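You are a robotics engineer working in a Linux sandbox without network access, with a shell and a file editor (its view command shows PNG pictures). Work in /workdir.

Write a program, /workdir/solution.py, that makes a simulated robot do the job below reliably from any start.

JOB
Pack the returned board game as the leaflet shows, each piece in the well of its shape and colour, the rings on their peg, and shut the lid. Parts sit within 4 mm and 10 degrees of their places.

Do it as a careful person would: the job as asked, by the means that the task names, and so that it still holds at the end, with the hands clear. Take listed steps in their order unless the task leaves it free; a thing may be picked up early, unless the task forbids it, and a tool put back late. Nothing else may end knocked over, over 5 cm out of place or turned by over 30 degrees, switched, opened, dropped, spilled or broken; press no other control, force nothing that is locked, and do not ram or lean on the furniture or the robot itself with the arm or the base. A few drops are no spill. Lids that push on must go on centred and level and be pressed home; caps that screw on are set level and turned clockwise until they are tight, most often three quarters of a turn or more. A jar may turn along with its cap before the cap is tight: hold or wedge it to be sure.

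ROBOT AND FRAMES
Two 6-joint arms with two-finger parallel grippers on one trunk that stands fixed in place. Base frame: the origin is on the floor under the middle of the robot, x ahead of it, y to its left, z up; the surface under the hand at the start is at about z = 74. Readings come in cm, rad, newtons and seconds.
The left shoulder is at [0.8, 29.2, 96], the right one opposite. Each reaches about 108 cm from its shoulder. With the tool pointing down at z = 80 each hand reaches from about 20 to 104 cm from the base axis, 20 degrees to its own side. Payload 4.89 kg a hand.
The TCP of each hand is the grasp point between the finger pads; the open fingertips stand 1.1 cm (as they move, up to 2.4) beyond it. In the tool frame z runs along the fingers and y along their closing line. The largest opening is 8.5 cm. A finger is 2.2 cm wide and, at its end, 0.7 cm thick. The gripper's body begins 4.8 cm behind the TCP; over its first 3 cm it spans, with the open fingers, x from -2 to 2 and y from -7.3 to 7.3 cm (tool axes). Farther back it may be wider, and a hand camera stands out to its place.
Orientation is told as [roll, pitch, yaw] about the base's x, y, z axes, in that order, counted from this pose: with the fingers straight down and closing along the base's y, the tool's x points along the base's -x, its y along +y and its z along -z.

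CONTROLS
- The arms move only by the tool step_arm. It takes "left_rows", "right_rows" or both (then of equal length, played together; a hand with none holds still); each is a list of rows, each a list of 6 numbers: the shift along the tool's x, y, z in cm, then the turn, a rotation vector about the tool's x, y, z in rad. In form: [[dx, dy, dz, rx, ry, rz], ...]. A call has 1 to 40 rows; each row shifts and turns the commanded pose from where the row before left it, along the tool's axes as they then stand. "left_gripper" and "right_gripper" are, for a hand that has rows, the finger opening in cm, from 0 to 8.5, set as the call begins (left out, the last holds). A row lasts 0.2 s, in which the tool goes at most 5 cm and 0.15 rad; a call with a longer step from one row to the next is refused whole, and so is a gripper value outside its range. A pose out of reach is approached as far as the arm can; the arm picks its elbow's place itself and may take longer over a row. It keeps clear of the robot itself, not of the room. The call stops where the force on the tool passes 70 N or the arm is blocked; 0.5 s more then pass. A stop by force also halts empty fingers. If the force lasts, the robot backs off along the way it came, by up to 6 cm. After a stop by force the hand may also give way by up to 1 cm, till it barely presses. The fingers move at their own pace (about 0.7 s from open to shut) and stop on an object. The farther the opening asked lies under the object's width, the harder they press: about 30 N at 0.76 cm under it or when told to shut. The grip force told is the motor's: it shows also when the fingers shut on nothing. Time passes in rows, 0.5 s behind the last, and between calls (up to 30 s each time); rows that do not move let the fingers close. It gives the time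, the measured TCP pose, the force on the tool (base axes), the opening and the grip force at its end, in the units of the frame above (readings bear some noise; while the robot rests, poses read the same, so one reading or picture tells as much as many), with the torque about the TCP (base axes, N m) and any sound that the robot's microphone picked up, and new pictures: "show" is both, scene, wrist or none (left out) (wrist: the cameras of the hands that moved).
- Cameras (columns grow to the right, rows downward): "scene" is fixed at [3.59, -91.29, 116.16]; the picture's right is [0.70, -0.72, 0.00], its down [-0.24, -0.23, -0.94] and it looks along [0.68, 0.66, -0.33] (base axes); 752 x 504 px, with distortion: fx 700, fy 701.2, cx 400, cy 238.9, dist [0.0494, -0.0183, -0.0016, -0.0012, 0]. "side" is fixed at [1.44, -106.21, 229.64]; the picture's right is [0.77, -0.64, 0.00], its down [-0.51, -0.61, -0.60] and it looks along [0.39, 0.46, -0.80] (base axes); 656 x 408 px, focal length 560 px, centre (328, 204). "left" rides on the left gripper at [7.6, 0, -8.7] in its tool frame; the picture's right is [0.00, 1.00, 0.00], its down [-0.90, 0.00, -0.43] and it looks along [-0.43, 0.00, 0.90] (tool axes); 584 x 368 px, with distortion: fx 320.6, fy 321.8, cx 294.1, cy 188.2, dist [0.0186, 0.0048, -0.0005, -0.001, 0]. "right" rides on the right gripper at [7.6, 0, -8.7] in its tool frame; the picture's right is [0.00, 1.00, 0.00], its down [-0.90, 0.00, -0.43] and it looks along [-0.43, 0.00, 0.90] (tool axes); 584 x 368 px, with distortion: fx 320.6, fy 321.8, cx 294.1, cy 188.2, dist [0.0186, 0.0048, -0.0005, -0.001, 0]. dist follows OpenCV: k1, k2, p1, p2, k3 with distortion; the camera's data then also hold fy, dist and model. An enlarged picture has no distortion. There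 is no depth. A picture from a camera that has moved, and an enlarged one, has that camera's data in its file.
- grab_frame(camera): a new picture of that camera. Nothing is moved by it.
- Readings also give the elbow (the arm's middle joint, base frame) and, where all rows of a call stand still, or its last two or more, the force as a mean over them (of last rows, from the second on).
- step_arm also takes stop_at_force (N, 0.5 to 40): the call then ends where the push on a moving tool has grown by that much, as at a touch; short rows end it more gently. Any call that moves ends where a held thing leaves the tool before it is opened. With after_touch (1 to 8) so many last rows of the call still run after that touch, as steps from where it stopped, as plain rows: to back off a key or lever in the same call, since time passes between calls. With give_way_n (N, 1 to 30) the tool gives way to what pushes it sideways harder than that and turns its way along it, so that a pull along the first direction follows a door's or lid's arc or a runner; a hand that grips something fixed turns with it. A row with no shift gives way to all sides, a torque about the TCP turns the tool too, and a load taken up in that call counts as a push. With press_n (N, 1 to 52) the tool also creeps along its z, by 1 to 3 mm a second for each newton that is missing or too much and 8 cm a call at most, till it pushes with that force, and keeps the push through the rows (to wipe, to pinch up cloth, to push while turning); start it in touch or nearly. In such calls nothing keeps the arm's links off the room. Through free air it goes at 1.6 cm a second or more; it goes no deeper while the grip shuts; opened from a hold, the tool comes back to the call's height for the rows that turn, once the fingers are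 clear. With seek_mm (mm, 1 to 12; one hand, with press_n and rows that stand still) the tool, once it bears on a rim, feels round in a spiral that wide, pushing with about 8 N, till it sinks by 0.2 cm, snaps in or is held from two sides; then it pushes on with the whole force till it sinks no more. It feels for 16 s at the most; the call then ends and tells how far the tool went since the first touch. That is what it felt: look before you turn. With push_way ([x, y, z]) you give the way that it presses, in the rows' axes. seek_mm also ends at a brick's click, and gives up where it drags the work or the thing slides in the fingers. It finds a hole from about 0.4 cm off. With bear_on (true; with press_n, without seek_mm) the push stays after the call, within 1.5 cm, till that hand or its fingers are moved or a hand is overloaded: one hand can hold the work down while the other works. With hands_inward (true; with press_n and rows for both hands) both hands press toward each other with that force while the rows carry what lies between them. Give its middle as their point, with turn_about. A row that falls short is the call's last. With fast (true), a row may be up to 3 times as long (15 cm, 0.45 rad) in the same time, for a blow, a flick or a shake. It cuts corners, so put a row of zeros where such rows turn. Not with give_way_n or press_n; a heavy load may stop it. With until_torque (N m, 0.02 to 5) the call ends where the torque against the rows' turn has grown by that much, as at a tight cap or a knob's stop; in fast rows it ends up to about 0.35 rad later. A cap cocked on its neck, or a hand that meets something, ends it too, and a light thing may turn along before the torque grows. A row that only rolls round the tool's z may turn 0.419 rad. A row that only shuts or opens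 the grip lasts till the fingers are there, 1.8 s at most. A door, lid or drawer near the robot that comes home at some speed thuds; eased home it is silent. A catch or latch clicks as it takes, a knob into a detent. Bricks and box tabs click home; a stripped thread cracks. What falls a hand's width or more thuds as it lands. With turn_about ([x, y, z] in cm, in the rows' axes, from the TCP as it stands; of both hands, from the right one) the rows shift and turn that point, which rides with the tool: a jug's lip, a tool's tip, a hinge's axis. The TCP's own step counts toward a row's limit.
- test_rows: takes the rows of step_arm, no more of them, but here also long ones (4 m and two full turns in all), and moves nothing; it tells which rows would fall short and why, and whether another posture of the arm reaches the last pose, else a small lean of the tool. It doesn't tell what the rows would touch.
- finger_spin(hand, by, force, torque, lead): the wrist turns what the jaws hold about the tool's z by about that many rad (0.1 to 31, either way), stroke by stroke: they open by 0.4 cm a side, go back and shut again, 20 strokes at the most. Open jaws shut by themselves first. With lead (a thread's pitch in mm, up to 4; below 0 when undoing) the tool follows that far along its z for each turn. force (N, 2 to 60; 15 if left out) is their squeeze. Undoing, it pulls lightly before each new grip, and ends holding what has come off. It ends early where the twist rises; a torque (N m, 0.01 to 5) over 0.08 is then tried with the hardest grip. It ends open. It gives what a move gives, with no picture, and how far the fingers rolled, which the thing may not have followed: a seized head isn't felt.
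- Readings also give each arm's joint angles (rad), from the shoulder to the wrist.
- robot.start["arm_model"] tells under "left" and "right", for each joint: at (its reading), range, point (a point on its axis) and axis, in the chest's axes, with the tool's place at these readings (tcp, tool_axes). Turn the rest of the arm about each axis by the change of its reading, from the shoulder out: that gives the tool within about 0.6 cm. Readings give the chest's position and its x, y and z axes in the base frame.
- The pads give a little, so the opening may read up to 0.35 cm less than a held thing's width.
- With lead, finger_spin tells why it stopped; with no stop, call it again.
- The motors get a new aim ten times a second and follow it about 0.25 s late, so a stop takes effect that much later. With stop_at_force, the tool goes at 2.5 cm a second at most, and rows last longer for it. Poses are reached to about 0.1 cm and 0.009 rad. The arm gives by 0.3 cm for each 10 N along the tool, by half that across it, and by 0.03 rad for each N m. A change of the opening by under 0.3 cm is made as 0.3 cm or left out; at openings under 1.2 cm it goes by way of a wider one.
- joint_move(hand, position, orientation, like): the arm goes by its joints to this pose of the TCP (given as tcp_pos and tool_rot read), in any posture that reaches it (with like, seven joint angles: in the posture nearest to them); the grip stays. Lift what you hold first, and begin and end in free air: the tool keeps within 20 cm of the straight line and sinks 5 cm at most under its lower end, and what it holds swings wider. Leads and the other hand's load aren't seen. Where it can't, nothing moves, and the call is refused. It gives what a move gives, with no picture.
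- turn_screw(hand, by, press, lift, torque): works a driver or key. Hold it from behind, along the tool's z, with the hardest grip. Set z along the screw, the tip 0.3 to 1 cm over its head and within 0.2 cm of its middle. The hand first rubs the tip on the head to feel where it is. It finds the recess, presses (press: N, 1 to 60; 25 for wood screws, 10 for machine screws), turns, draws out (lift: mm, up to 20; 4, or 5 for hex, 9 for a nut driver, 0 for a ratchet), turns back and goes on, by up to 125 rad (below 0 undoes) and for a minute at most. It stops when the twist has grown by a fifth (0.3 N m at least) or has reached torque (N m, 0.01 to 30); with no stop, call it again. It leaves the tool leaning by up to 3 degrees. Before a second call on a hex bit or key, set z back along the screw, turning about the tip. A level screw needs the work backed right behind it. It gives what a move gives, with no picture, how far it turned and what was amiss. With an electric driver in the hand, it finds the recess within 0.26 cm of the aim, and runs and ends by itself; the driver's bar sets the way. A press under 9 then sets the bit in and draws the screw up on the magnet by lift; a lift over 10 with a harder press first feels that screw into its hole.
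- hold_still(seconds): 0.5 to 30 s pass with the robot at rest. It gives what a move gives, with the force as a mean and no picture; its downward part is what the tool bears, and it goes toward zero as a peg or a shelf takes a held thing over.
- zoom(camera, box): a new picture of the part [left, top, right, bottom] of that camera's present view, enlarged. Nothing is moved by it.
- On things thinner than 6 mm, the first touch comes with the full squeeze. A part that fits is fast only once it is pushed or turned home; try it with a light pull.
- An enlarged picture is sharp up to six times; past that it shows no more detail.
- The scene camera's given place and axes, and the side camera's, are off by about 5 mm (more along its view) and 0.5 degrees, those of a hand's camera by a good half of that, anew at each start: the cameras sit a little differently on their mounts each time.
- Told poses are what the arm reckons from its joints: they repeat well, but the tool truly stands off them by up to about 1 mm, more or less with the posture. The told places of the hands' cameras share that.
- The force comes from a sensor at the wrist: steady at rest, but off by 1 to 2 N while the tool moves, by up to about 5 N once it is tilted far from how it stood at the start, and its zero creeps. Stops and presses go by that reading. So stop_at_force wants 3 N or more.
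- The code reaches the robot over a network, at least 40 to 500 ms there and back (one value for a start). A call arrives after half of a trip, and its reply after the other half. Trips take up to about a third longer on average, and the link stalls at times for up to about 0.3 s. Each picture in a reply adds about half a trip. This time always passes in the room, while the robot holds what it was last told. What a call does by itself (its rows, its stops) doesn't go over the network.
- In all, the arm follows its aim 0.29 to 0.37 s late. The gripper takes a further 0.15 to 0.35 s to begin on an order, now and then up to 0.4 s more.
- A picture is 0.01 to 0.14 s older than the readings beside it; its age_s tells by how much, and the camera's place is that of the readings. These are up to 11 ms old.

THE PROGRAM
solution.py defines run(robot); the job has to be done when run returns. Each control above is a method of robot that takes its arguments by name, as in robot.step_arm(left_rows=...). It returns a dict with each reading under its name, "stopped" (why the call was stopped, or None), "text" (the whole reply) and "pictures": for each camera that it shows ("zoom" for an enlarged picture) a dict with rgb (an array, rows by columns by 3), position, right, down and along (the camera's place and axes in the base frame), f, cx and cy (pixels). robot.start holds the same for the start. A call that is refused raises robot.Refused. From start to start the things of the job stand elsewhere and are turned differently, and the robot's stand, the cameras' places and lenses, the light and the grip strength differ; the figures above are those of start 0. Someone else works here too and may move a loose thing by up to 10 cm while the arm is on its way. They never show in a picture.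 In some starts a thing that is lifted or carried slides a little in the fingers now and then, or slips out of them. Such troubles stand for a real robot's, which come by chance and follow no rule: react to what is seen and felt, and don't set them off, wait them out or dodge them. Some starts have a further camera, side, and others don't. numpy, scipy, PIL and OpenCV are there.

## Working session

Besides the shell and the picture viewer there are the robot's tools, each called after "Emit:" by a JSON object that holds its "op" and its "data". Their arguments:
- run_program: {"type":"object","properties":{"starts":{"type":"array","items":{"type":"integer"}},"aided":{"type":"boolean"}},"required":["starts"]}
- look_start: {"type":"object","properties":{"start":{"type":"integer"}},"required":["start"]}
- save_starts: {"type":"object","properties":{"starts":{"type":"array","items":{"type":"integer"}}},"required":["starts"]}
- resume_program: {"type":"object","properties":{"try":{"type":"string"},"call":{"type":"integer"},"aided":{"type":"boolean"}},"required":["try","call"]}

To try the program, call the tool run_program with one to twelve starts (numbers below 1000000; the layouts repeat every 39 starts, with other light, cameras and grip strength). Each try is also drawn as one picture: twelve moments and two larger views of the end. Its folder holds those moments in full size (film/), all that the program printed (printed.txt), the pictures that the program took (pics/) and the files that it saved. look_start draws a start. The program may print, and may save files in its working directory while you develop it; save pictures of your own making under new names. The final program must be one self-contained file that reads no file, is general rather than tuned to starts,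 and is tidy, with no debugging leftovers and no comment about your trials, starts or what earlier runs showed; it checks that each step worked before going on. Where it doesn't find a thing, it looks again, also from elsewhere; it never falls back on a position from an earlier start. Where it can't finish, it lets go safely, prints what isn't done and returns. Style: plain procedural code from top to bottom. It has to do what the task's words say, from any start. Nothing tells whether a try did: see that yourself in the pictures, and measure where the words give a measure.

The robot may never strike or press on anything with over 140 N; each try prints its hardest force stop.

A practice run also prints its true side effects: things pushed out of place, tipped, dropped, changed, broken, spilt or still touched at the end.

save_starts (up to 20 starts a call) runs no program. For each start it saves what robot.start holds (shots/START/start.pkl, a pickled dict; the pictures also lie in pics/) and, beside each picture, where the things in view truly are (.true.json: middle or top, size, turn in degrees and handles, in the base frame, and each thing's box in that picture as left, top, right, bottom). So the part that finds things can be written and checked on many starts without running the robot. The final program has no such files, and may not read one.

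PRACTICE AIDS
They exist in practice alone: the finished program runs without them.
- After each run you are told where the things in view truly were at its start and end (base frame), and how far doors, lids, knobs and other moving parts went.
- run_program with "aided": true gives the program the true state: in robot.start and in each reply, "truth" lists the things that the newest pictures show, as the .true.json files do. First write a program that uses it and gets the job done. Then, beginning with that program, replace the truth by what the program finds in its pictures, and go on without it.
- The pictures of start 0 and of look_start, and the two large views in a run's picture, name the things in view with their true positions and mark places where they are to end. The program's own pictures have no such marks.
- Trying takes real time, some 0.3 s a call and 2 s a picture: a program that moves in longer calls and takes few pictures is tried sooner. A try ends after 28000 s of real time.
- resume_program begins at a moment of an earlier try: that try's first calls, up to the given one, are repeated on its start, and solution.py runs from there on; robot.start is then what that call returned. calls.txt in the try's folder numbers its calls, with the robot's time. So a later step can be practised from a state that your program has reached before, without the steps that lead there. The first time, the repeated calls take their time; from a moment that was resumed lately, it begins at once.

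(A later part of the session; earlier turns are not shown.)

```bash
cd /workdir && export OMP_NUM_THREADS=1; grep -n '"told"\|"mount"\|mount=\|EYE' src/*.py | cut -c1-170; cat src/p5.py | head -150
```

```text
src/p3.py:4:EYE = pose((7.6, 0, -8.7), (0, -0.444, 0)) @ pose(turn=(0, 0, np.pi / 2))
src/p4a.py:14:    return {"hand": hand, "lens": shot, "told": told, "size": np.array(shot["rgb"].shape[1::-1]),
src/p4a.py:20:    return view["told"] @ state["mount"][view["hand"]]
src/p4a.py:321:        state["case"], state["mount"][hand] = case, state["mount"][hand] @ seat
src/p6.py:114:    return {"hand": hand, "lens": lens, "told": T @ EYE, "size": np.array(lens["rgb"].shape[1::-1]),
src/p6.py:123:    tools[:, :3, 3] = aim - np.concatenate([turned[:, :3, :3] @ (EYE[:3, 3] + far * EYE[:3, 2]) for far in distances])
src/p6.py:131:            eye, seen = apply(T, EYE[:3, 3]), plain(imagined(hand, T), points)
src/p6.py:153:            choices = [(hand, T) for hand, T in choices if unit(apply(T, EYE[:3, 3]) - aim) @ ray < 0.93
src/p6.py:154:                       and apart(T @ EYE, camera(view))[1] > 0.7]
src/p6.py:278:        print("calibrated", hand, len(own), state["mount"][hand][:3, 3].round(2))  # DEV
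src/p9.py:59:                 mount={hand: np.eye(4) for hand in HANDS}, load=dict.fromkeys(HANDS), dice=np.random.default_rng(0))
src/t_run.py:3:                 mount={hand: np.eye(4) for hand in HANDS}, load=dict.fromkeys(HANDS))
# ---------------------------------------------------------------- planning

ROOMY, SNUG = 1.2, 0.5
SHORT = 0.35  # So much short of a slight grip may the fingertips come to rest on the wells' rims.
PAD = grid(np.linspace(-1.1, 1.1, 23), [0], np.linspace(-3.7, 0, 38))


def grasps(T, pinches, level=None):
    """The ways to take a thing in this pose: the tool's pose in the thing's frame, the width, and a cost.

    Given the level of its middle, the thing is taken to lie awkwardly, and grips round that level are tried as well.
    """
    found = []
    for (line, width, point, depth, cost), flip in itertools.product(pinches, (1, -1)):
        y = flip * T[:3, :3] @ line
        points = apply(T, [point] if upright(T) else np.unique([point, [*point[:2], level]], axis=0)[::-1])
        for pitch in np.radians(np.arange(-64, 65, 8)) if abs(y[2]) < 0.45 else ():
            R = frame(y, Rotation.from_rotvec(y * pitch).apply(unit(y * y[2] - UP)), (0, 0, 0))
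            pad = apply(R, PAD)
            low = pad[:, 2].min()
            bites = [(np.r_[pad[pad[:, 2] < low + 1.3 * depth, :2].mean(0), low + depth], 0)] if upright(T) else []
            if level:
                offsets = grid((-0.55, 0, 0.55), (0.35, 0.75)) + state["dice"].uniform(-1, 1, (6, 2)) * [0.25, 0.15]
                bites += [(apply(R, (x, 0, -z)), 2 + abs(x) - 1.5 * z) for x, z in offsets]
            found += [(inv(T) @ shifted(R, spot - bite - tip(width) * R[:3, 2]), width,
                       cost + more + n + 3 * pitch ** 2 + 8 * y[2] ** 2)
                      for n, spot in enumerate(points) for bite, more in bites]
    return found


def slight_grasps(piece):
    """Grips on any two parts of the piece that lie across from each other and well within the pads."""
    form, dice = SHAPES[piece["kind"]], state["dice"]
    points = np.vstack([form["skin"][:, :3], form["edges"][:, :3], form["whole"]["corners"]])
    tips = middle_of(piece) + dice.uniform(-1, 1, (30000, 3)) * [1.5, 1.5, 0.9]
    stances = np.c_[tips, 0.33 * dice.normal(size=(30000, 2)), dice.uniform(-np.pi, np.pi, 30000)]
    found = []
    for R, lean in zip(inv(piece["pose"]) @ tools_at(stances), norm(stances[:, 3:5], axis=1)):
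        x, y, z = ((points - R[:3, 3]) @ R[:3, :3]).T
        depth = -np.maximum(abs(x) - 1.1, z)
        deep = depth > 0.15
        if deep.sum() < 10 or np.ptp(y[depth > 0]) > np.ptp(y[deep]) + 0.03:
            continue
        ends, width = (y[deep].min(), y[deep].max()), np.ptp(y[deep])
        a, b = (np.c_[x, z, depth][deep & (abs(y - end) < 0.05)] for end in ends)
        pads = apply(R, np.vstack([PAD + [0, end, 0] for end in ends]))
        if (norm(a[:, None, :2] - b[:, :2], axis=2).min() < 0.15 * width
                and min(outside(body, pads).min() for body in form["bodies"]) > -0.03):
            lever = norm(a[:, :2].mean(0) - apply(inv(R), form["middle"])[[0, 2]])
            found.append((R @ pose((0, sum(ends) / 2, -tip(width))), width,
                          8 + lever + 3 * lean ** 2 - 6 * min(a[:, 2].max(), b[:, 2].max(), 0.6)))
    return found


def stroke_costs(hand, tools, openings, lifts, bodies):
    """The cost of coming straight down to each tool pose from the end of its lift; infinite where it can't be done."""
    costs, lifts = np.zeros(len(tools)), np.broadcast_to(lifts, (len(tools), 3))
    for opening in np.unique(openings):
        chosen = np.flatnonzero(openings == opening)
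        _, first, same = np.unique(tools[chosen].round(2) + 0.0, axis=0, return_index=True, return_inverse=True)
        poses, ways = tools[chosen[first]], lifts[chosen[first]]
        gaps = np.where(clearance(hand, poses, opening, bodies) > 0.05, 2.0, -1.0)
        for share, wanted in ((0.09, 0), (1, 0.35), (0.33, 0.1), (0.66, 0.1)):
            live = gaps > 0.1
            between = poses[live]
            between[:, :3, 3] += share * ways[live]
            gaps[live] = gaps[live].clip(max=clearance(hand, between, opening, bodies) - wanted)
        sight = unit(poses[:, :3, :3] @ [-7.6, 0, 11])
        cost = 4 * (0.6 - gaps).clip(0) + 1.2 * (3 - links(hand, poses)[1]).clip(0) + 6 * (sight[:, 2] + 0.62).clip(0)
        costs[chosen] = np.where(gaps > 0.1, cost, np.inf)[same.ravel()]
    return costs


def obstructed(piece, moves):
    """Which of these moves would bring the piece into other things."""
    moves = np.vstack([0 * UP, moves])
    points = apply(piece["pose"], SHAPES[piece["kind"]]["skin"][:, :3]) + moves[:, None]
    sunk = np.zeros(points.shape[:2], bool)
    for body in things(piece) + case_bodies(TRAY):
        near = outside(body, middle_of(piece) + moves) < 4
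        sunk[near] |= outside(body, points[near]) < -0.1
    return (sunk[1:] & ~sunk[0]).mean(1) > 0.03


def free_hands():
    return [hand for hand in HANDS if hand not in state["lid holders"]]


def picks(piece, slight=()):
    """The ways in which the free hands can take the piece up: straight up, else back along the leaning tool."""
    form, short = SHAPES[piece["kind"]], SHORT * bool(slight)
    options = [*grasps(piece["pose"], form["pinches"], None if standing(piece) else form["middle"][2]), *slight]
    found = []
    for hand in free_hands() if options else ():
        tools = piece["pose"] @ np.array([grasp for grasp, _, _ in options])
        widths = np.array([width for _, width, _ in options]).round(1)
        rise, shuts = CARRY - foot(piece, piece["pose"]), np.zeros(len(tools), bool)
        bodies, others = obstacles(hand, None, short), obstacles(hand, piece, short)
        for width in np.unique(widths):
            shuts[widths == width] = clearance(hand, tools[widths == width], width, others) > 0.05
        costs, lifts, openings = np.full(len(tools), np.inf), np.zeros((len(tools), 3)), widths.copy()
        backs, same = np.unique((UP - tools[:, :3, 2] * [1.5, 1.5, 0]).round(1), axis=0, return_inverse=True)
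        scrapes = np.any([obstructed(piece, height * backs) for height in (0.5, 1.2, 2.2)], 0)[same.ravel()]
        backs = backs[same.ravel()]
        for room, slant in itertools.product((ROOMY, SNUG), (False, True)):
            left = shuts & (costs == np.inf) & ~(slant & scrapes)
            lifts[left], openings[left] = rise * (backs[left] if slant else UP), widths[left] + room
            costs[left] = slant + 3 * (ROOMY - room) + stroke_costs(
                hand, tools[left], openings[left].round(1), lifts[left], bodies)
        costs += 0.008 * span(stances_of(hand, tool(hand)[None]), stances_of(hand, tools))
        costs += 0.7 * state["tries"] * state["dice"].random(len(costs))
        for cost, lift, opening, (grasp, width, own) in zip(costs, lifts, openings.round(1), options):
            if cost < np.inf:
                found.append({"hand": hand, "grasp": grasp, "width": width, "opening": opening, "lift": lift,
                              "short": short, "cost": cost + own})
    return found


def raised(piece, T):
    return shifted(T, UP * (CARRY - foot(piece, T)))


def transfer(piece, options, goals):
    """The best of the picks with which the piece can be carried to one of the goal poses; None if none can."""
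    plans = []
    for hand in HANDS:
        pairs = [{**option, "goal": goal} for option in options if option["hand"] == hand for goal in goals
                 if goal[2] @ option["grasp"][:, 2] < -0.35]
        if pairs:
            pairs = pairs if len(pairs) < 12000 else state["dice"].permutation(pairs)[:12000]
            starts = np.array([piece["pose"] @ pair["grasp"] for pair in pairs])
            ends = np.array([pair["goal"] @ pair["grasp"] for pair in pairs])
            openings = np.array([pair["width"] + SNUG for pair in pairs]).round(1)
            costs = stroke_costs(hand, ends, openings, UP * (CARRY - foot(piece, goals[0])), obstacles(hand, piece))
            costs += 0.015 * span(stances_of(hand, starts), stances_of(hand, ends))
            plans += [{**pair, "cost": pair["cost"] + cost} for cost, pair in zip(costs, pairs) if cost < np.inf]
    plans.sort(key=lambda plan: plan["cost"])
    for plan in plans[:1] + plans[4:20:10]:
        hand, grasp = plan["hand"], plan["grasp"]
        start, end = shifted(piece["pose"], plan["lift"]) @ grasp, raised(piece, plan["goal"]) @ grasp
        load = apply(inv(grasp), SHAPES[piece["kind"]]["whole"]["corners"])
        plan["way"] = route(hand, start, end, round(plan["width"], 1), obstacles(hand, piece), load)
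        if plan["way"]:
            return plan
    return None


def free_spots(piece):
    """Places on the table with room round them, the handiest first."""
    spots = state["cells"][~state["unseen"] & (outside(state["top"], state["cells"]) < -5)] - UP
```

```bash
cd /workdir && wc -l src/*.py && cat src/p7.py
```

```text
   163 src/p1.py
   140 src/p2.py
   242 src/p3.py
   404 src/p4a.py
   135 src/p4b.py
   198 src/p5.py
   284 src/p6.py
   197 src/p7.py
   174 src/p8.py
   158 src/p8b.py
    78 src/p9.py
    11 src/t_run.py
    11 src/t_survey.py
  2195 total
# ---------------------------------------------------------------- handling the pieces

def holding(hand):
    return state["reading"][hand + "_gripper_force"] > 6 and opening_of(hand) > 0.6


def feel(hand, goal, step, force=5):
    """Go straight to the goal in short rows, till the tool touches something. Tells whether the way was free."""
    a, b = stances_of(hand, np.array([tool(hand), goal]))
    return play_rows(hand, tools_at(np.linspace(a, b, int(span(a, b) / step) + 2)[1:]), stop_at_force=force)


def release(hand, opening):
    """Open the fingers, and rise to the height for carrying."""
    piece, state["load"][hand] = state["load"][hand], None
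    del piece["grasp"]
    set_fingers(hand, opening)
    glide(hand, shifted(tool(hand), UP * max(0, CARRY - foot(piece, piece["pose"]))), 2)


def lose(hand):
    """The load has left the fingers: let it come to rest, and look where it went."""
    piece = state["load"][hand]
    print(f"The {piece['colour']} {piece['kind']} slipped out of the fingers.")
    print("   at", piece["pose"][:3, 3].round(1), apply(inv(state["case"]), piece["pose"][:3, 3]).round(1), state["reading"]["time_s"])  # DEV
    release(hand, opening_of(hand) + SNUG)
    state["reading"] = state["robot"].hold_still(seconds=4)
    examine_again(piece, [picture(hand)])


def take(piece, plan):
    """Have a close look at the piece, and take it up if the plan still suits. Tells whether it was gripped."""
    hand, grasp, width, opening = plan["hand"], plan["grasp"], plan["width"], plan["opening"]
    kind, planned = piece["kind"], piece["pose"]
    if not upright(planned) and piece["scale"] < EXAMINED:
        examine_again(piece)
        return False
    if not go(hand, shifted(planned, plan["lift"]) @ grasp, opening):
        print("   no way", state["reading"]["stopped"])  # DEV
        return False
    view = picture(hand)
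    seen = any(piece is fresh for fresh in notice(view)) and standing(piece)
    if piece["score"]:
        T, support = fit_piece([view], piece, STANDING if standing(piece) else (0.2, 0.2, 0.02, 0.02, 0.02, 0.05))
        print("   fit", round(support, 2), seen, round(apart(T, piece["pose"])[0], 2))  # DEV
        if support > (0.35 if apart(T, piece["pose"])[0] < 0.1 else 0.5):
            piece["pose"] = T
        elif not seen and (standing(piece) or state["tries"] % 2):
            examine_again(piece, [view])
    shift, turn = apart(planned, piece["pose"])
    print("   take", hand, planned[:2, 3].round(1), round(piece["score"], 2), round(shift, 2), round(turn, 2), round(np.degrees(np.arccos(min(1, -tool(hand)[2, 2])))), round(plan["cost"], 1))  # DEV
    goal, above = piece["pose"] @ grasp, shifted(piece["pose"], plan["lift"]) @ grasp
    if (not piece["score"] or piece["kind"] != kind or shift > 1 or turn > 0.25
            or clearance(hand, goal[None], opening, obstacles(hand, None, plan["short"]))[0] < -0.1):
        return False
    glide(hand, above)
    free = feel(hand, shifted(goal, 1.8 * unit(plan["lift"])), 0.5) and feel(hand, goal, 0.3)
    if free and apart(tool(hand), goal)[0] > 0.15:
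        print("   off", (tool(hand) - goal)[:3, 3].round(2), links(hand, goal[None])[1].round(1))  # DEV
        feel(hand, goal, 0.1)
    if free or apart(tool(hand), goal)[0] < 1.5 * plan["short"]:
        print("   short", free, (tool(hand) - goal)[:3, 3].round(2), plan["short"]) if plan["short"] else 0  # DEV
        set_fingers(hand, width - 0.6)
    grasp, gripped = inv(piece["pose"]) @ tool(hand), holding(hand) and abs(opening_of(hand) - width) < 0.35
    if gripped and over_case(middle_of(piece)):
        gripped = feel(hand, shifted(tool(hand), 0.3 * plan["lift"]), 0.3, 4)
    if not gripped:
        print("   bad grip", str(state["reading"]["stopped"])[:30], state["reading"][hand + "_opening"], state["reading"][hand + "_gripper_force"], (tool(hand) - goal)[:3, 3].round(2))  # DEV
        set_fingers(hand, opening)
        glide(hand, above)
        if not standing(piece) or state["tries"] > 1:
            examine_again(piece)
        return False
    piece["grasp"], piece["place"], state["load"][hand] = grasp, None, piece
    glide(hand, above, 2)
    return True


def inspect_load(hand):
    """See how the load sits in the fingers, and where the case is."""
    piece, view = state["load"][hand], picture(hand)
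    marks, centred = piece_marks(piece["kind"], lid_bodies()), inv(piece["grasp"])
    centred[1, 3] = 0
    best, _, support = refine([view], tool(hand) @ centred, marks, (0.2, 0.06, 0.02, 0, 0.005, 0.01),
                              (0.25, 0.15, 0.1), tool(hand))
    unmoved, ways = support, (0, -1, 1) if support < 0.7 else (0,)
    for sag, x, pitch in grid((0.3, 0.7, 0, 1.1, -0.4), ways, ways) * [1, 0.4, 0.2]:
        start = shifted(tool(hand), -sag * UP) @ pose((x, 0, 0), (0, pitch, 0)) @ centred
        T, _, share = refine([view], start, marks, (0.2, 0.06, 0.15, 0, 0.06, 0.01), (0.25, 0.15, 0.1), tool(hand))
        shift, turn = apart(inv(T) @ tool(hand), inv(centred))
        if share - 0.8 * turn > max(support, 0.55, unmoved + (0.08 if shift > 0.33 else 0.25)):
            best, support = T, share - 0.8 * turn
    d = inv(tool(hand)) @ best @ inv(centred)  # DEV
    print("   load", round(unmoved, 2), round(support, 2), d[:3, 3].round(2), turn_of(d).round(2))  # DEV
    if support > 0.4:
        piece["pose"], piece["grasp"] = best, inv(best) @ tool(hand)
    follow_case(view)


def insert(hand, seat, attempt):
    """Lower the load into its well or onto the peg. Tells whether it is felt to be home; else it is raised again."""
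    piece = state["load"][hand]
    grasp, ring = piece["grasp"], piece["kind"] == "ring"
    entry = (PEG_TOP if ring else RIM) - seat[2, 3]
    aside = 0.12 * polygon(3, 1)[attempt % 3] * (attempt > 1)
    deep_enough = entry - 0.8 if ring else 0.58 if attempt else 0.4

    def lower(height, step):
        goal = shifted(state["case"] @ seat, (*aside, height)) @ piece["grasp"]
        return feel(hand, goal, step, 4) and holding(hand)

    def error():
        return (inv(state["case"] @ seat) @ piece["pose"])[:3, 3]

    if lower(entry + 1.1, 0.5):
        inspect_load(hand)
        shift, turn = apart(grasp, piece["grasp"])
        if (shift < 0.6 and turn < 0.12 and not state["case lost"]
                and lower(entry + 0.6, 0.15) and lower(entry + 0.3, 0.15)):
            print("   entry", error().round(2))  # DEV
            lower(-0.5, 0.15)
            for _ in range(3):
                if ring and holding(hand) and 0.45 < error()[2] < deep_enough:
                    lower(-0.5, 0.15)
            print("   down", str(state["reading"]["stopped"])[:17], error().round(2))  # DEV
            if holding(hand) and error()[2] < deep_enough and norm(error()[:2]) < 0.7:
                return True
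    if holding(hand):
        glide(hand, raised(piece, piece["pose"]) @ piece["grasp"], 2)
    return False


def check_seat(piece, views):
    """Make sure that the piece is in its place; if the views don't show it clearly, have a closer look."""
    T, support = fit_piece(views, piece, IN_WELL * ([1, 1, 0.2, 0.3, 0.3, 1] if len(views) == 1 else 1))
    print("   seated", round(support, 2), (inv(piece["pose"]) @ T)[:3, 3].round(2), piece["kind"])  # DEV
    support *= sits_in(piece["place"], T)
    if support < SHAPES[piece["kind"]]["sure"] and not examine_again(piece, views) and support > 0.4:
        print("   kept")  # DEV
        state["pieces"].append({**piece, "pose": state["case"] @ piece["place"]["pose"]})


def deliver(plan, place):
    """Carry the load to the plan's goal, which is its place or a spot on the table, and set it down there."""
    hand = plan["hand"]
    piece = state["load"][hand]
    homeward = sits_in(place, plan["goal"])
    for attempt in range(9):
        if holding(hand):
            go(hand, raised(piece, plan["goal"]) @ piece["grasp"])
        if not holding(hand):
            return lose(hand)
        inspect_load(hand)
        held = [{**plan, "grasp": grasp, "lift": 0 * UP, "cost": cost}
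                for grasp, cost in ((piece["grasp"], 0), (plan["grasp"], 9)) if apart(grasp, piece["grasp"])[0] < 0.4]
        again = transfer(piece, held, seats(place) if homeward else [plan["goal"]])
        homeward = homeward and again is not None and attempt < 5 and not state["case lost"]
        if not (again and (homeward or not over_case(again["goal"][:3, 3]))):
            again = relay(piece, held, place) or relay(piece, held, None)
            if not again:
                break
        plan = again
        above = raised(piece, plan["goal"]) @ piece["grasp"]
        if apart(above, tool(hand))[0] > 4 or apart(above, tool(hand))[1] > 0.4 or not glide(hand, above):
            continue
        if not homeward:
            feel(hand, shifted(plan["goal"], UP) @ piece["grasp"], 0.5)
            feel(hand, shifted(plan["goal"], -1.5 * UP) @ piece["grasp"], 0.15, 4)
            if not holding(hand):
                return lose(hand)
            print("   relayed", piece["pose"][:3, 3].round(1), round(plan["goal"][2, 2], 1))  # DEV
            piece["pose"], piece["scale"] = plan["goal"], 1
            release(hand, plan["width"] + SNUG)
            return standing(piece) or examine_again(piece)
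        seat = inv(state["case"]) @ plan["goal"]
        if insert(hand, seat, attempt):
            piece["place"], piece["pose"] = place, state["case"] @ seat
            release(hand, plan["width"] + SNUG)
            view = picture(hand)
            follow_case(view)
            return check_seat(piece, [view])
    print("STUCK")  # DEV
    feel(hand, shifted(tool(hand), (TABLE - foot(piece, piece["pose"])) * UP), 0.3, 4)
    release(hand, plan["width"] + SNUG)
    return examine_again(piece)


def best_plan(place):
    """A piece for this place, and the plan to put it there or else on a handier spot."""
    options = [(piece, picks(piece)) for piece in loose(place)]
    plans = [(piece, transfer(piece, ways, seats(place))) for piece, ways in options]
    if not any(plan for _, plan in plans):
        plans = [(piece, relay(piece, ways, place)) for piece, ways in options]
    return min((pair for pair in plans if pair[1]), default=(None, None),
               key=lambda pair: pair[1]["cost"] - 10 * min(pair[0]["score"], 0.6))
```

```bash
cd /workdir && cat src/p1.py src/p2.py src/p3.py
```

```text
"""Pack the board game in the leaflet's order and shut the lid.

Lengths are in cm. A pose is a 4 x 4 matrix. The case's frame lies in the middle of its underside,
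with x along the hinge and y toward it; a piece's frame lies in the middle of its foot.
"""
import functools
import itertools

import cv2
import numpy as np
from numpy.linalg import inv, norm
from scipy.ndimage import uniform_filter
from scipy.sparse.csgraph import dijkstra
from scipy.spatial import ConvexHull
from scipy.spatial.transform import Rotation


# ---------------------------------------------------------------- geometry

HANDS = ("left", "right")
UP = np.array([0.0, 0.0, 1.0])
TABLE = 74.0


def pose(place=(0, 0, 0), turn=(0, 0, 0)):
    T = np.eye(4)
    T[:3, :3] = Rotation.from_rotvec(turn).as_matrix()
    T[:3, 3] = place
    return T


def frame(y, z, place):
    T = np.eye(4)
    T[:3] = np.stack([np.cross(y, z), y, z, place], 1)
    return T


def shifted(T, by):
    return pose(by) @ T


def apply(T, points):
    return np.asarray(points, float) @ T[:3, :3].T + T[:3, 3]


def unit(v):
    return v / np.maximum(norm(v, axis=-1, keepdims=True), 1e-9)


def wrap(angle, period=2 * np.pi):
    return (angle + period / 2) % period - period / 2


def yaw_of(T):
    return np.arctan2(T[1, 0], T[0, 0])


def turn_of(T):
    return Rotation.from_matrix(T[:3, :3]).as_rotvec()


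def apart(A, B):
    """The distance and the angle between two poses."""
    return norm(A[:3, 3] - B[:3, 3]), norm(turn_of(inv(A) @ B))


def grid(*axes):
    return np.stack(np.meshgrid(*axes, indexing="ij"), -1).reshape(-1, len(axes)).astype(float)


def polygon(corners, radius):
    t = np.arange(corners) * 2 * np.pi / corners
    return radius * np.stack([np.cos(t), np.sin(t)], 1)


def rectangle(length, width):
    return np.array([[-1, -1], [1, -1], [1, 1], [-1, 1]]) * [length / 2, width / 2]


def grown(outline, by):
    normals = unit(np.roll(outline, -1, 0) - outline) @ [[0, -1], [1, 0]]
    last = np.roll(normals, 1, 0)
    return outline + by * (normals + last) / (1 + (normals * last).sum(1))[:, None]


def prism(outline, *levels):
    return np.array([[x, y, z] for z in levels for x, y in outline], float)


def lathe(*profile):
    return np.vstack([prism(polygon(24, r), z) for r, z in profile])


def solid(corners):
    """A convex body, as its corners and its bounding planes. A big one also has planes across its edges."""
    hull = ConvexHull(corners)
    corners, planes = hull.points[hull.vertices], np.unique(hull.equations.round(5), axis=0)
    if np.ptp(corners, axis=0).max() > 20:
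        ways = unit(np.delete(grid(*[(-1, 0, 1)] * 3), 13, 0))
        planes = np.vstack([planes, np.c_[ways, -(corners @ ways.T).max(0)]])
    return {"corners": corners, "planes": planes}


def placed(body, T):
    normals = body["planes"][:, :3] @ T[:3, :3].T
    return {"corners": apply(T, body["corners"]), "planes": np.c_[normals, body["planes"][:, 3] - normals @ T[:3, 3]]}


def outside(body, points):
    """How far the points lie outside the body, at least; below zero inside it."""
    return (points @ body["planes"][:, :3].T + body["planes"][:, 3]).max(-1)


def hidden(eye, points, bodies, slack=0.0):
    """Which points lie behind one of the bodies, each grown by slack, as seen from the eye."""
    rays = points - eye
    ways = unit(rays)
    result = np.zeros(len(points), bool)
    for body in bodies:
        middle = body["corners"].mean(0) - eye
        radius = norm(body["corners"] - eye - middle, axis=1).max() + 2 * abs(slack)
        near = np.flatnonzero(middle @ middle - (ways @ middle) ** 2 < radius ** 2)
        if len(near):
            rate = rays[near] @ body["planes"][:, :3].T
            rate = np.where(abs(rate) < 1e-9, 1e-9, rate)
            cut = (slack - body["planes"][:, :3] @ eye - body["planes"][:, 3]) / rate
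            enter = np.where(rate < 0, cut, 0).max(1)
            result[near] |= enter < np.where(rate > 0, cut, 1).min(1).clip(max=1)
    return result


def edges_of(corners, step):
    """Points along a convex body's edges. A row holds the point, the edge's way and both faces' normals."""
    hull = ConvexHull(corners)
    rows = []
    for i, triangle in enumerate(hull.simplices):
        for k, j in enumerate(hull.neighbors[i]):
            first, second = hull.equations[[i, j], :3]
            if j > i and first @ second < 0.9999:
                a, b = hull.points[np.delete(triangle, k)]
                count = max(1, int(norm(b - a) / step))
                rows += [np.r_[a + (b - a) * (n + 1) / (count + 1), unit(b - a), first, second] for n in range(count)]
    return np.array(rows)


def skin_of(corners, patch=0.15):
    """Points on a convex body's surface, one for each patch of this area. A row holds the point and the normal."""
    hull = ConvexHull(corners)
    a, b, c = triangles = hull.points[hull.simplices.T]
    faces = np.searchsorted(np.cumsum(norm(np.cross(b - a, c - a), axis=1) / 2), np.arange(patch / 2, hull.area, patch))
    shares = np.random.default_rng(0).dirichlet([1, 1, 1], len(faces)).T
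    return np.c_[(triangles[:, faces] * shares[..., None]).sum(0), hull.equations[faces, :3]]


def line_of(outline, level, step):
    """Points along a level outline. A row holds the point and the line's way."""
    rows = []
    for a, b in zip(outline, np.roll(outline, -1, 0)):
        count = max(1, int(norm(b - a) / step))
        rows += [np.r_[a + (b - a) * (n + 1) / (count + 1), level, unit(b - a), 0] for n in range(count)]
    return np.array(rows)


# ---------------------------------------------------------------- the game

def shape(outline, hulls, group, pinches, endwise=(), bevel=0.0, coloured=(), bare=None, lines=(), tumbles=(),
          rods=(), sure=0.68):
    """A kind of piece, made of convex hulls and thin rods. It looks the same after each turn of its group.

    A pinch is the bearing of the closing line in degrees, the width, the point to take the piece by, how far
    below that point the pads reach, and a cost. Endwise are pinches from foot to top: a width and a point.
    Coloured are the parts that may show as one patch of its colour, and bare is the space in which it has none.
    Lines are drawn on its top. Tumbles are the rolls, in degrees, by which it may come to lie.
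    Sure is the share of its edges that must show in its well for it to count as seen there.
    """
    corners, bodies = np.vstack(hulls), [solid(hull) for hull in [*hulls, *rods]]
    middle = UP * corners[:, 2].max() / 2
    turns = [pose(middle, turn) @ pose(-middle) for turn in Rotation.create_group(group).as_rotvec()]
    skin = np.vstack([skin_of(hull) for hull in [*hulls, *rods]])
    skin = skin[np.min([outside(body, skin[:, :3] + 0.05 * skin[:, 3:]) for body in bodies], 0) > 0]
    return {"outline": outline, "bodies": bodies, "whole": solid(corners), "middle": middle, "turns": turns,
            "ways": sum(T[2, 2] > 0.9 for T in turns), "edges": np.vstack([edges_of(hull, 0.3) for hull in hulls]),
            "fine edges": np.vstack([edges_of(hull, 0.3) for hull in [*hulls, *rods]]),
            "skin": skin, "bare": np.zeros(len(skin), bool) if bare is None else outside(solid(bare), skin[:, :3]) < 0,
            "pinches": [(pose(turn=np.radians(bearing) * UP)[:3, 0], *more) for bearing, *more in pinches]
            + [(UP, width, point, 0.6, 3) for width, point in endwise],
            "bevel": bevel, "coloured": [corners, *coloured], "lines": lines, "tumbles": tumbles, "sure": sure}


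PACK, DIE, ISLAND, TIMER = rectangle(6.4, 1.6), rectangle(1.9, 1.9), polygon(6, 2.1), polygon(6, 1.4)
BOAT = np.array([[-2.6, -1], [0.9, -1], [2.6, 0], [0.9, 1], [-2.6, 1]])
CABIN = rectangle(1.7, 1.2) - [1.15, 0]
SHAPES = {
    "die": shape(DIE, [prism(DIE, 0, 1.9)], "O",
                 [(a, 2.59 if a % 90 else 1.9, (0, 0, 1.6), 0.62, 3 if a % 90 else 0) for a in range(0, 180, 45)],
                 bevel=0.12, coloured=[prism(DIE, 1.9)], sure=0.85),
    "card pack": shape(PACK, [prism(PACK, 0, 4.3)], "C2",
                       [(90, 1.6, (x, 0, 3.4), 1.1, abs(x) / 3) for x in (0, -1.8, 1.8)]
                       + [(0, 6.4, (0, 0, 3.4), 1.1, 1.5)], endwise=[(4.3, (x, 0, 2.15)) for x in (0, -1.8, 1.8)],
                       bevel=0.07, coloured=[prism(PACK, 2.5, 4.3)], bare=prism(rectangle(6.38, 2), 0.01, 1.2),
                       tumbles=[90]),
    "boat": shape(BOAT, [prism(BOAT, 0, 1.8), prism(CABIN, 1.8, 2.6)], "C1",
                  [(90, 2.0, (-0.6, 0, 1.55), 0.6, 0), (0, 5.1, (0, 0, 1.55), 0.6, 3)],
                  endwise=[(1.8, (1.0, 0, 0.9)), (2.6, (-1.15, 0, 1.3))],
                  bevel=0.1, coloured=[prism(BOAT, 0, 1.8)], bare=prism(BOAT, 1.81, 3), tumbles=[90, -90, 180]),
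    "sand timer": shape(TIMER, [prism(TIMER, 0, 0.5), prism(TIMER, 3.9, 4.4)], "D6",
                        [(a, 2.42, (0, 0, 3.9), 1.2, 0) for a in (30, 90, 150)]
                        + [(a, 2.75, (0, 0, 3.9), 1.2, 3) for a in (0, 60, 120)], endwise=[(4.4, (0, 0, 2.2))],
                        bevel=0.05, coloured=[prism(TIMER, 4.2, 4.4)], bare=prism(TIMER, 0.49, 3.91), tumbles=[90],
                        rods=[prism(polygon(8, 0.12) + corner, 0.5, 3.9) for corner in polygon(6, 1.17)], sure=0.55),
    "ring": shape(polygon(24, 1.75), [lathe((1.0, 0), (1.76, 0.24), (1.76, 0.74), (1.0, 1.0))], "D24",
                  [(a, 3.5, (0, 0, 0.55), 0.37, 0) for a in range(0, 180, 15)], endwise=[(1.0, (0, 0, 0.5))],
                  bare=prism(polygon(12, 0.68), -1, 2), lines=line_of(polygon(24, 0.68), 0.95, 1)),
    "island": shape(ISLAND, [prism(ISLAND, 0, 1.8)], "C6",
                    [(a, 3.64 if a % 60 else 4.17, (0, 0, 1.55), 0.6, 0 if a % 60 else 3) for a in range(0, 180, 30)],
                    endwise=[(1.8, (0, 0, 0.9))], bevel=0.1, bare=prism(polygon(12, 1.1), 1, 2),
                    lines=line_of(polygon(24, 1.1), 1.8, 1), tumbles=[90, 180]),
    "beacon": shape(polygon(12, 1.2), [lathe((1.15, 0), (1.15, 1.95), (0.92, 2.85)), lathe((0.96, 3.45), (0.05, 4.2))],
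                    "C24", [(a, 2.3, (0, 0, 1.7), 0.72, 0) for a in range(0, 180, 15)], endwise=[(4.2, (0, 0, 2.1))],
                    tumbles=[90]),
}

FLOOR, RIM, WALL, PEG_TOP = 0.6, 1.4, 2.7, 4.4
PEG = np.array([11.6, 4.0])
FLEET = ("red", "blue", "green", "yellow")
PLACES = [{"kind": kind, "colour": colour, "pose": pose(place)} for kind, colour, place in (
    [("die", "white", (x, -7.2, FLOOR)) for x in (5.8, 11.5)]
    + [("card pack", colour, (x, -7.2, FLOOR)) for colour, x in (("purple", -11.0), ("teal", -2.2))]
    + [("boat", colour, (7.7 * n - 11.53, -2.2, FLOOR)) for n, colour in enumerate(FLEET)]
    + [("sand timer", "black", (6.4, 2.8, FLOOR))]
    + [("ring", "orange", (*PEG, FLOOR + n)) for n in range(3)]
    + [("island", "green", (x, 2.8, FLOOR)) for x in (-11.8, -5.2, 1.4)]
    + [("beacon", colour, (6.0 * n - 11.8, 7.6, FLOOR)) for n, colour in enumerate(FLEET)])]
WELLS = [(place["colour"], SHAPES[place["kind"]]["outline"] + place["pose"][:2, 3])
         for place in PLACES if place["kind"] != "ring"]

OUTER, INNER = rectangle(33.2, 22.2), rectangle(32.1, 21.1)
WALLS = [solid(prism([OUTER[n - 1], OUTER[n], INNER[n], INNER[n - 1]], 0, WALL)) for n in range(4)]
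POST = solid(prism(polygon(12, 0.6) + PEG, FLOOR, PEG_TOP))
TRAY = [solid(prism(OUTER, 0, FLOOR))] + [solid(prism(grown(outline, 0.45), FLOOR, RIM)) for _, outline in WELLS]

HINGE = pose((0, 11.4, WALL))
LID_TOP = 3.5
LID = prism(OUTER - [0, 11.4], 0, LID_TOP)
LID_BODIES = [solid(LID), solid(prism(rectangle(3.8, 1.4) - [0, 23.1], 0.7, 1.3))]

# The leaflet's stand with some room round it, from the middle of its foot.
LEAFLET = solid([[x, y, z] for x, z in ((-1.5, 0), (14, 28), (19, 28), (19, 0)) for y in (-22.5, 22.5)])


def stack(room):
    """The two boxes that lie on each other, with this much room round them."""
    box = prism(rectangle(20 + 2 * room, 27 + 2 * room), 0, 5 + room)
    return [box + 5 * UP, apply(pose((0, 0.4, 0), -0.09 * UP), box)]


state = {}


def lid_pose(angle):
    return state["case"] @ HINGE @ pose(turn=(-angle, 0, 0))


def body_of(piece):
    return placed(SHAPES[piece["kind"]]["whole"], piece["pose"])


def upright(T):
    return T[2, 2] > 0.9


def standing(piece):
    """Whether the piece stands upright on the table."""
    return piece["pose"][2, 2] > 0.999 and abs(piece["pose"][2, 3] - TABLE) < 0.05


def foot(piece, T):
    """The height of the piece's lowest point in this pose."""
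    return apply(T, SHAPES[piece["kind"]]["whole"]["corners"])[:, 2].min()


def middle_of(piece):
    return apply(piece["pose"], SHAPES[piece["kind"]]["middle"])


def over_case(points, beyond=0.0):
    return (abs(apply(inv(state["case"]), points)[..., :2]) < OUTER[2] + beyond).all(-1)


def lid_bodies():
    return [placed(body, lid_pose(state["lid"])) for body in LID_BODIES]


def case_bodies(parts):
    return [placed(body, state["case"]) for body in parts]


def things(without=None):
    """What stands on the table, apart from the case's tray and lid."""
    return (state["scenery"] + case_bodies(WALLS + [POST])
            + [body_of(piece) for piece in state["pieces"] if piece is not without])


# ---------------------------------------------------------------- the arms

TOOL_DOWN = np.diag([-1.0, 1.0, -1.0])
EYE = pose((7.6, 0, -8.7), (0, -0.444, 0)) @ pose(turn=(0, 0, np.pi / 2))
WIDEST = 8.5
CARRY = TABLE + 6.3
LINK_RADII = np.repeat([6.8, 5.0, 5.6, 6.7, 6.3, 6.0, 5.0, 4.7], [7, 9, 1, 1, 1, 1, 1, 8])
BALL = unit(np.delete(grid(*[(-1, 0, 1)] * 3), 13, 0)) * 1.1


def other(hand):
    return HANDS[hand == "left"]


def side(hand):
    return 1 if hand == "left" else -1


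def tip(opening):
    """How far the fingertips stand beyond the TCP."""
    return np.sqrt(5.749 ** 2 - (opening / 2 - 0.55) ** 2) - 3.3


@functools.lru_cache(None)
def gripper(opening):
    """The gripper as convex bodies in the tool's frame, and as balls (middle, radius) that cover it."""
    y, z, knuckle = opening / 2, tip(opening), 6.1 + 0.145 * opening
    finger = [(y, z), (y + 0.7, z), (y + 1.3, z - 0.6), (y + 1.3, z - 3.9), (y, z - 3.9)]
    link = [(y, z - 3.9), (y + 1.6, z - 3.9), (y + 3.2, z - 5), (knuckle, -5), (knuckle, -8.5), (3.7, -10), (y, -10)]
    hulls = [np.array([(x, way * a, b) for x in (-half, half) for a, b in profile])
             for profile, half in ((finger, 1.1), (link, 1.9)) for way in (-1, 1)]
    skins = [np.vstack([hull, edges_of(hull, step)[:, :3]]) for hull, step in zip(hulls, (0.6, 0.6, 1.5, 1.5))]
    balls = [np.c_[skin, np.full(len(skin), radius)] for skin, radius in zip(skins, (0, 0, 0.2, 0.2))]
    balls += [grid([0], [-2, 0, 2], [-7], [2.5]), grid([0], [0], [-9.5, -12.5, -15.5], [4.3]),
              grid([-4], [0], [-9.5, -11.5], [2.4]), grid([5.5, 8.2], [0], [-9.7, -11], [2.4])]
    return [solid(hull) for hull in hulls], np.vstack(balls)


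def links(hand, tools):
    """For each tool pose, the middles of balls along the arm, the play left to its reach, and its bearing."""
    base = np.array([6, 42 * side(hand), 96])
    z = tools[:, :3, 2]
    wrist = tools[:, :3, 3] - 24.2 * z
    dx, dy, _ = (wrist - base).T
    bearing = np.arctan2(dy, dx) + side(hand) * np.arcsin(13.4 / np.hypot(dx, dy).clip(14))
    out = np.stack([np.cos(bearing), np.sin(bearing), 0 * bearing], 1)
    inward = side(hand) * np.cross(out, UP)
    axis = unit(np.cross(inward, z)) * side(hand)
    second = wrist - 10 * axis
    first = second - 13.4 * inward
    reach = norm(first - base, axis=1)
    rise = np.arcsin((first - base)[:, 2] / reach) + np.arccos(((reach ** 2 + 269.6) / (85 * reach)).clip(-1, 1))
    elbow = base + 42.5 * (np.cos(rise)[:, None] * out + np.sin(rise)[:, None] * UP)
    spans = ((base + 13.8 * inward, elbow + 13.8 * inward, 7), (elbow, first, 11), (first - 2 * inward, second, 4),
             (second - 2 * axis, wrist, 4), (wrist - 2 * z, wrist + 5 * z, 3))
    roll = np.arccos((-tools[:, :3, 0] * axis).sum(1).clip(-1, 1))
    play = np.min([81 - reach, reach - 28, 20 * (2.9 - roll), 30 * (0.86 - abs((z * inward).sum(1))),
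                   30 * (-z[:, 2] - 0.3)], 0)
    return np.concatenate([np.linspace(a, b, n, axis=1) for a, b, n in spans], 1), play, bearing


def arm_bodies(hand, T, opening):
    middles = links(hand, T[None])[0][0]
    balls = np.split(middles[:, None] + LINK_RADII[:, None, None] * BALL, [7, 18, 22, 26])
    housing = gripper(opening)[1]
    housing = housing[housing[:, 3] > 1]
    balls.append(apply(T, housing[:, None, :3] + housing[:, None, 3:] * BALL))
    return [solid(ball.reshape(-1, 3)) for ball in balls] + [placed(body, T) for body in gripper(opening)[0]]


def clearance(hand, tools, opening, bodies, load=()):
    """For each tool pose, the least gap (2 at most) to the table, to the bodies and to the end of the arm's reach."""
    if len(tools) > 1000:
        return np.concatenate([clearance(hand, half, opening, bodies, load) for half in np.array_split(tools, 2)])
    middles, play, _ = links(hand, tools)
    gaps = play.clip(max=2)
    live = np.flatnonzero(play > -2)
    balls = np.vstack([gripper(opening)[1]] + [np.r_[point, 0] for point in load])
    points = balls[:, :3] @ tools[live, :3, :3].transpose(0, 2, 1) + tools[live, None, :3, 3]
    points = np.concatenate([points, middles[live]], 1)
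    radii = np.r_[balls[:, 3], LINK_RADII]
    gaps[live] = gaps[live].clip(max=(points[..., 2] - radii - TABLE).min(1))
    owner, radii, points = np.repeat(live, len(radii)), np.tile(radii, len(live)), points.reshape(-1, 3).T
    for body in sorted(bodies, key=lambda body: -body["corners"][:, 2].max()):
        low, high = body["corners"].min(0) - 2, body["corners"].max(0) + 2
        keep = points[2] - radii < high[2]
        if not keep.all():
            owner, radii, points = owner[keep], radii[keep], points[:, keep]
        near = np.flatnonzero(abs(points[1] - (low + high)[1] / 2) < (high - low)[1] / 2 + radii)
        near = near[abs(points[0, near] - (low + high)[0] / 2) < (high - low)[0] / 2 + radii[near]]
        np.minimum.at(gaps, owner[near], outside(body, points[:, near].T) - radii[near])
    return gaps


def tools_at(stances):
    """Tool poses from stances. A stance is the place, the lean about x and y, and the yaw."""
    stances = np.atleast_2d(stances)
    turns = Rotation.from_rotvec(stances[:, 3:] * [1, 1, 0]) * Rotation.from_rotvec(stances[:, 3:] * UP)
    tools = np.tile(np.eye(4), (len(stances), 1, 1))
    tools[:, :3, :3], tools[:, :3, 3] = turns.as_matrix() @ TOOL_DOWN, stances[:, :3]
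    return tools


def stances_of(hand, tools):
    """The stances of tool poses, with the yaw counted the way round that the wrist can go."""
    z = tools[:, :3, 2]
    leans = unit(np.cross(z, UP)) * np.arccos(-z[:, 2:].clip(-1, 1))
    flat = Rotation.from_rotvec(-leans).as_matrix() @ tools[:, :3, :3] @ TOOL_DOWN
    bearing = links(hand, tools)[2]
    return np.c_[tools[:, :3, 3], leans[:, :2], bearing + wrap(np.arctan2(flat[:, 1, 0], flat[:, 0, 0]) - bearing)]


def span(a, b):
    """The length of the way between stances, with turns counted at the gripper's radius."""
    return norm((b - a) * [1, 1, 1, 25, 25, 10], axis=-1)


@functools.lru_cache(None)
def home(hand):
    return tools_at([40, 52 * side(hand), 106, 0, 0, 0.4 * side(hand)])[0]


def tool(hand):
    reading = state["reading"]
    T = pose(reading[hand + "_tcp_pos"])
    T[:3, :3] = Rotation.from_euler("xyz", reading[hand + "_tool_rot"]).as_matrix() @ TOOL_DOWN
    return T


def opening_of(hand):
    return round(float(np.clip(state["reading"][hand + "_opening"], 0, WIDEST)), 1)


def station(hand):
    """Where this hand stays while the other works: at home, unless it holds the lid."""
    return state["lid holders"].get(hand, home(hand))


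def obstacles(hand, without=None, short=0.0):
    """All that this arm must keep off. The wells' rims count as so much short of their height."""
    tray = case_bodies(TRAY[:1] + [placed(rim, pose(-short * UP)) for rim in TRAY[1:]])
    return things(without) + tray + lid_bodies() + arm_bodies(other(hand), station(other(hand)), WIDEST)


def play_rows(hand, tools, opening=None, **options):
    """Take the tool through these poses, a row each. Tells whether it went all the way."""
    if opening is not None:
        options[hand + "_gripper"] = float(np.clip(opening, 0, WIDEST))
    for first in range(0, len(tools), 40):
        poses = [tool(hand), *tools[first:first + 40]]
        steps = [inv(a) @ b for a, b in zip(poses, poses[1:])]
        options[hand + "_rows"] = [np.r_[step[:3, 3], turn_of(step)].round(5).tolist() for step in steps]
        state["reading"] = state["robot"].step_arm(**options)
        if state["load"][hand]:
            state["load"][hand]["pose"] = tool(hand) @ inv(state["load"][hand]["grasp"])
        if state["reading"]["stopped"] or "leant on" in state["reading"]["text"]:
            return False
    return True


def glide(hand, goal, pace=3.5, **options):
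    """A straight move that starts and ends softly; pace is the longest row."""
    a, b = stances_of(hand, np.array([tool(hand), goal]))
    rows = int(1.6 * max(norm(b[:3] - a[:3]) / pace, norm(b[3:] - a[3:]) / 0.12)) + 2
    shares = np.r_[(1 - np.cos(np.arange(1, rows + 1) * np.pi / rows)) / 2, 1]
    return play_rows(hand, tools_at(a + shares[:, None] * (b - a)), **options)


def set_fingers(hand, opening):
    play_rows(hand, [tool(hand)] * 5, opening)


def risk(stances):
    """How much worse than a low carry over the bare table it is to lose a load here."""
    places = stances[..., :3]
    return (1 + 0.1 * (places[..., 2] - CARRY - 3).clip(0) + 2 * over_case(places)
            + (outside(state["top"], places) + 8).clip(0, 12))


def route(hand, start, goal, opening, bodies, load=()):
    """Tool poses that lead clear of the bodies to the goal, by a safe way for a load; None if none are found."""
    ends = np.array([start, goal])
    gaps = clearance(hand, ends, opening, bodies, load) - 0.15
    if gaps[1] < -0.6:
        return None

    def free(stances):
        eased = np.minimum(gaps[0] + 0.05 * (1 - 3 * min(gaps[0], 0)) * span(a, stances),
                           gaps[1] + 0.05 * span(b, stances))
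        return clearance(hand, tools_at(stances), opening, bodies, load) > eased.clip(max=0.8)

    nodes = a, b = stances_of(hand, ends)
    dice = np.random.default_rng(0)
    for count in (0, 45, 70):
        if count:
            more = a + dice.choice([0, 0.25, 0.5, 0.75, 1], (400, 1)) * (b - a)
            more += dice.random((400, 1)) * dice.normal(size=more.shape) * [20, 20, 0, 0.3, 0.3, 0.4]
            more[:, 2] += 30 * (dice.random(400) * 1.5 - 0.5).clip(0) ** 1.5
            more = np.vstack([[end + [0, 0, rise, 0, 0, 0] for end in (a, b) for rise in (4, 12, 20, 26)], more])
            more = more[(more[:, 0] > 36) & (more[:, 2] < 118) & (more[:, 1] * side(hand) > -45)]
            nodes = np.vstack([nodes, more[free(more)][:count]])
        i, j = np.triu_indices(len(nodes), 1)
        for share in (0.5, 0.25, 0.75):
            keep = free(nodes[i] + share * (nodes[j] - nodes[i])) if len(i) else []
            i, j = i[keep], j[keep]
        costs = np.full((len(nodes),) * 2, np.inf)
        costs[i, j] = costs[j, i] = 3 + span(nodes[i], nodes[j]) * (
            risk(np.linspace(nodes[i], nodes[j], 7)).mean(0) if len(load) else 1)
        passed = set()
        for _ in range(150):
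            before = dijkstra(costs, indices=1, return_predecessors=True)[1]
            if before[0] < 0:
                break
            chain = [0]
            while chain[-1] != 1:
                chain.append(before[chain[-1]])
            for i, j in set(zip(chain, chain[1:])) - passed:
                if not free(np.linspace(nodes[i], nodes[j], int(span(nodes[i], nodes[j]) / 1.2) + 2)).all():
                    costs[i, j] = costs[j, i] = np.inf
                    break
                passed.add((i, j))
            else:
                return list(tools_at(nodes[chain[1:]]))
    return None


def go(hand, goal, opening=None):
    """Go to the goal round all obstacles, with the other arm out of the way. Tells whether it got there."""
    mate = other(hand)
    if apart(tool(mate), station(mate))[0] > 2 and not travel(
            mate, home(mate), things() + case_bodies(TRAY) + lid_bodies() + arm_bodies(hand, tool(hand), WIDEST)):
        return False
    return travel(hand, goal, obstacles(hand, state["load"][hand]), opening)


def travel(hand, goal, bodies, opening=None):
    width, load = max(opening_of(hand), round(opening or 0, 1)), state["load"][hand]
    corners = apply(inv(tool(hand)), body_of(load)["corners"]) if load else ()
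    way = route(hand, tool(hand), goal, width, bodies, corners)
    return way is not None and all(glide(hand, T, opening=opening) for T in way) and apart(tool(hand), goal)[0] < 1
```

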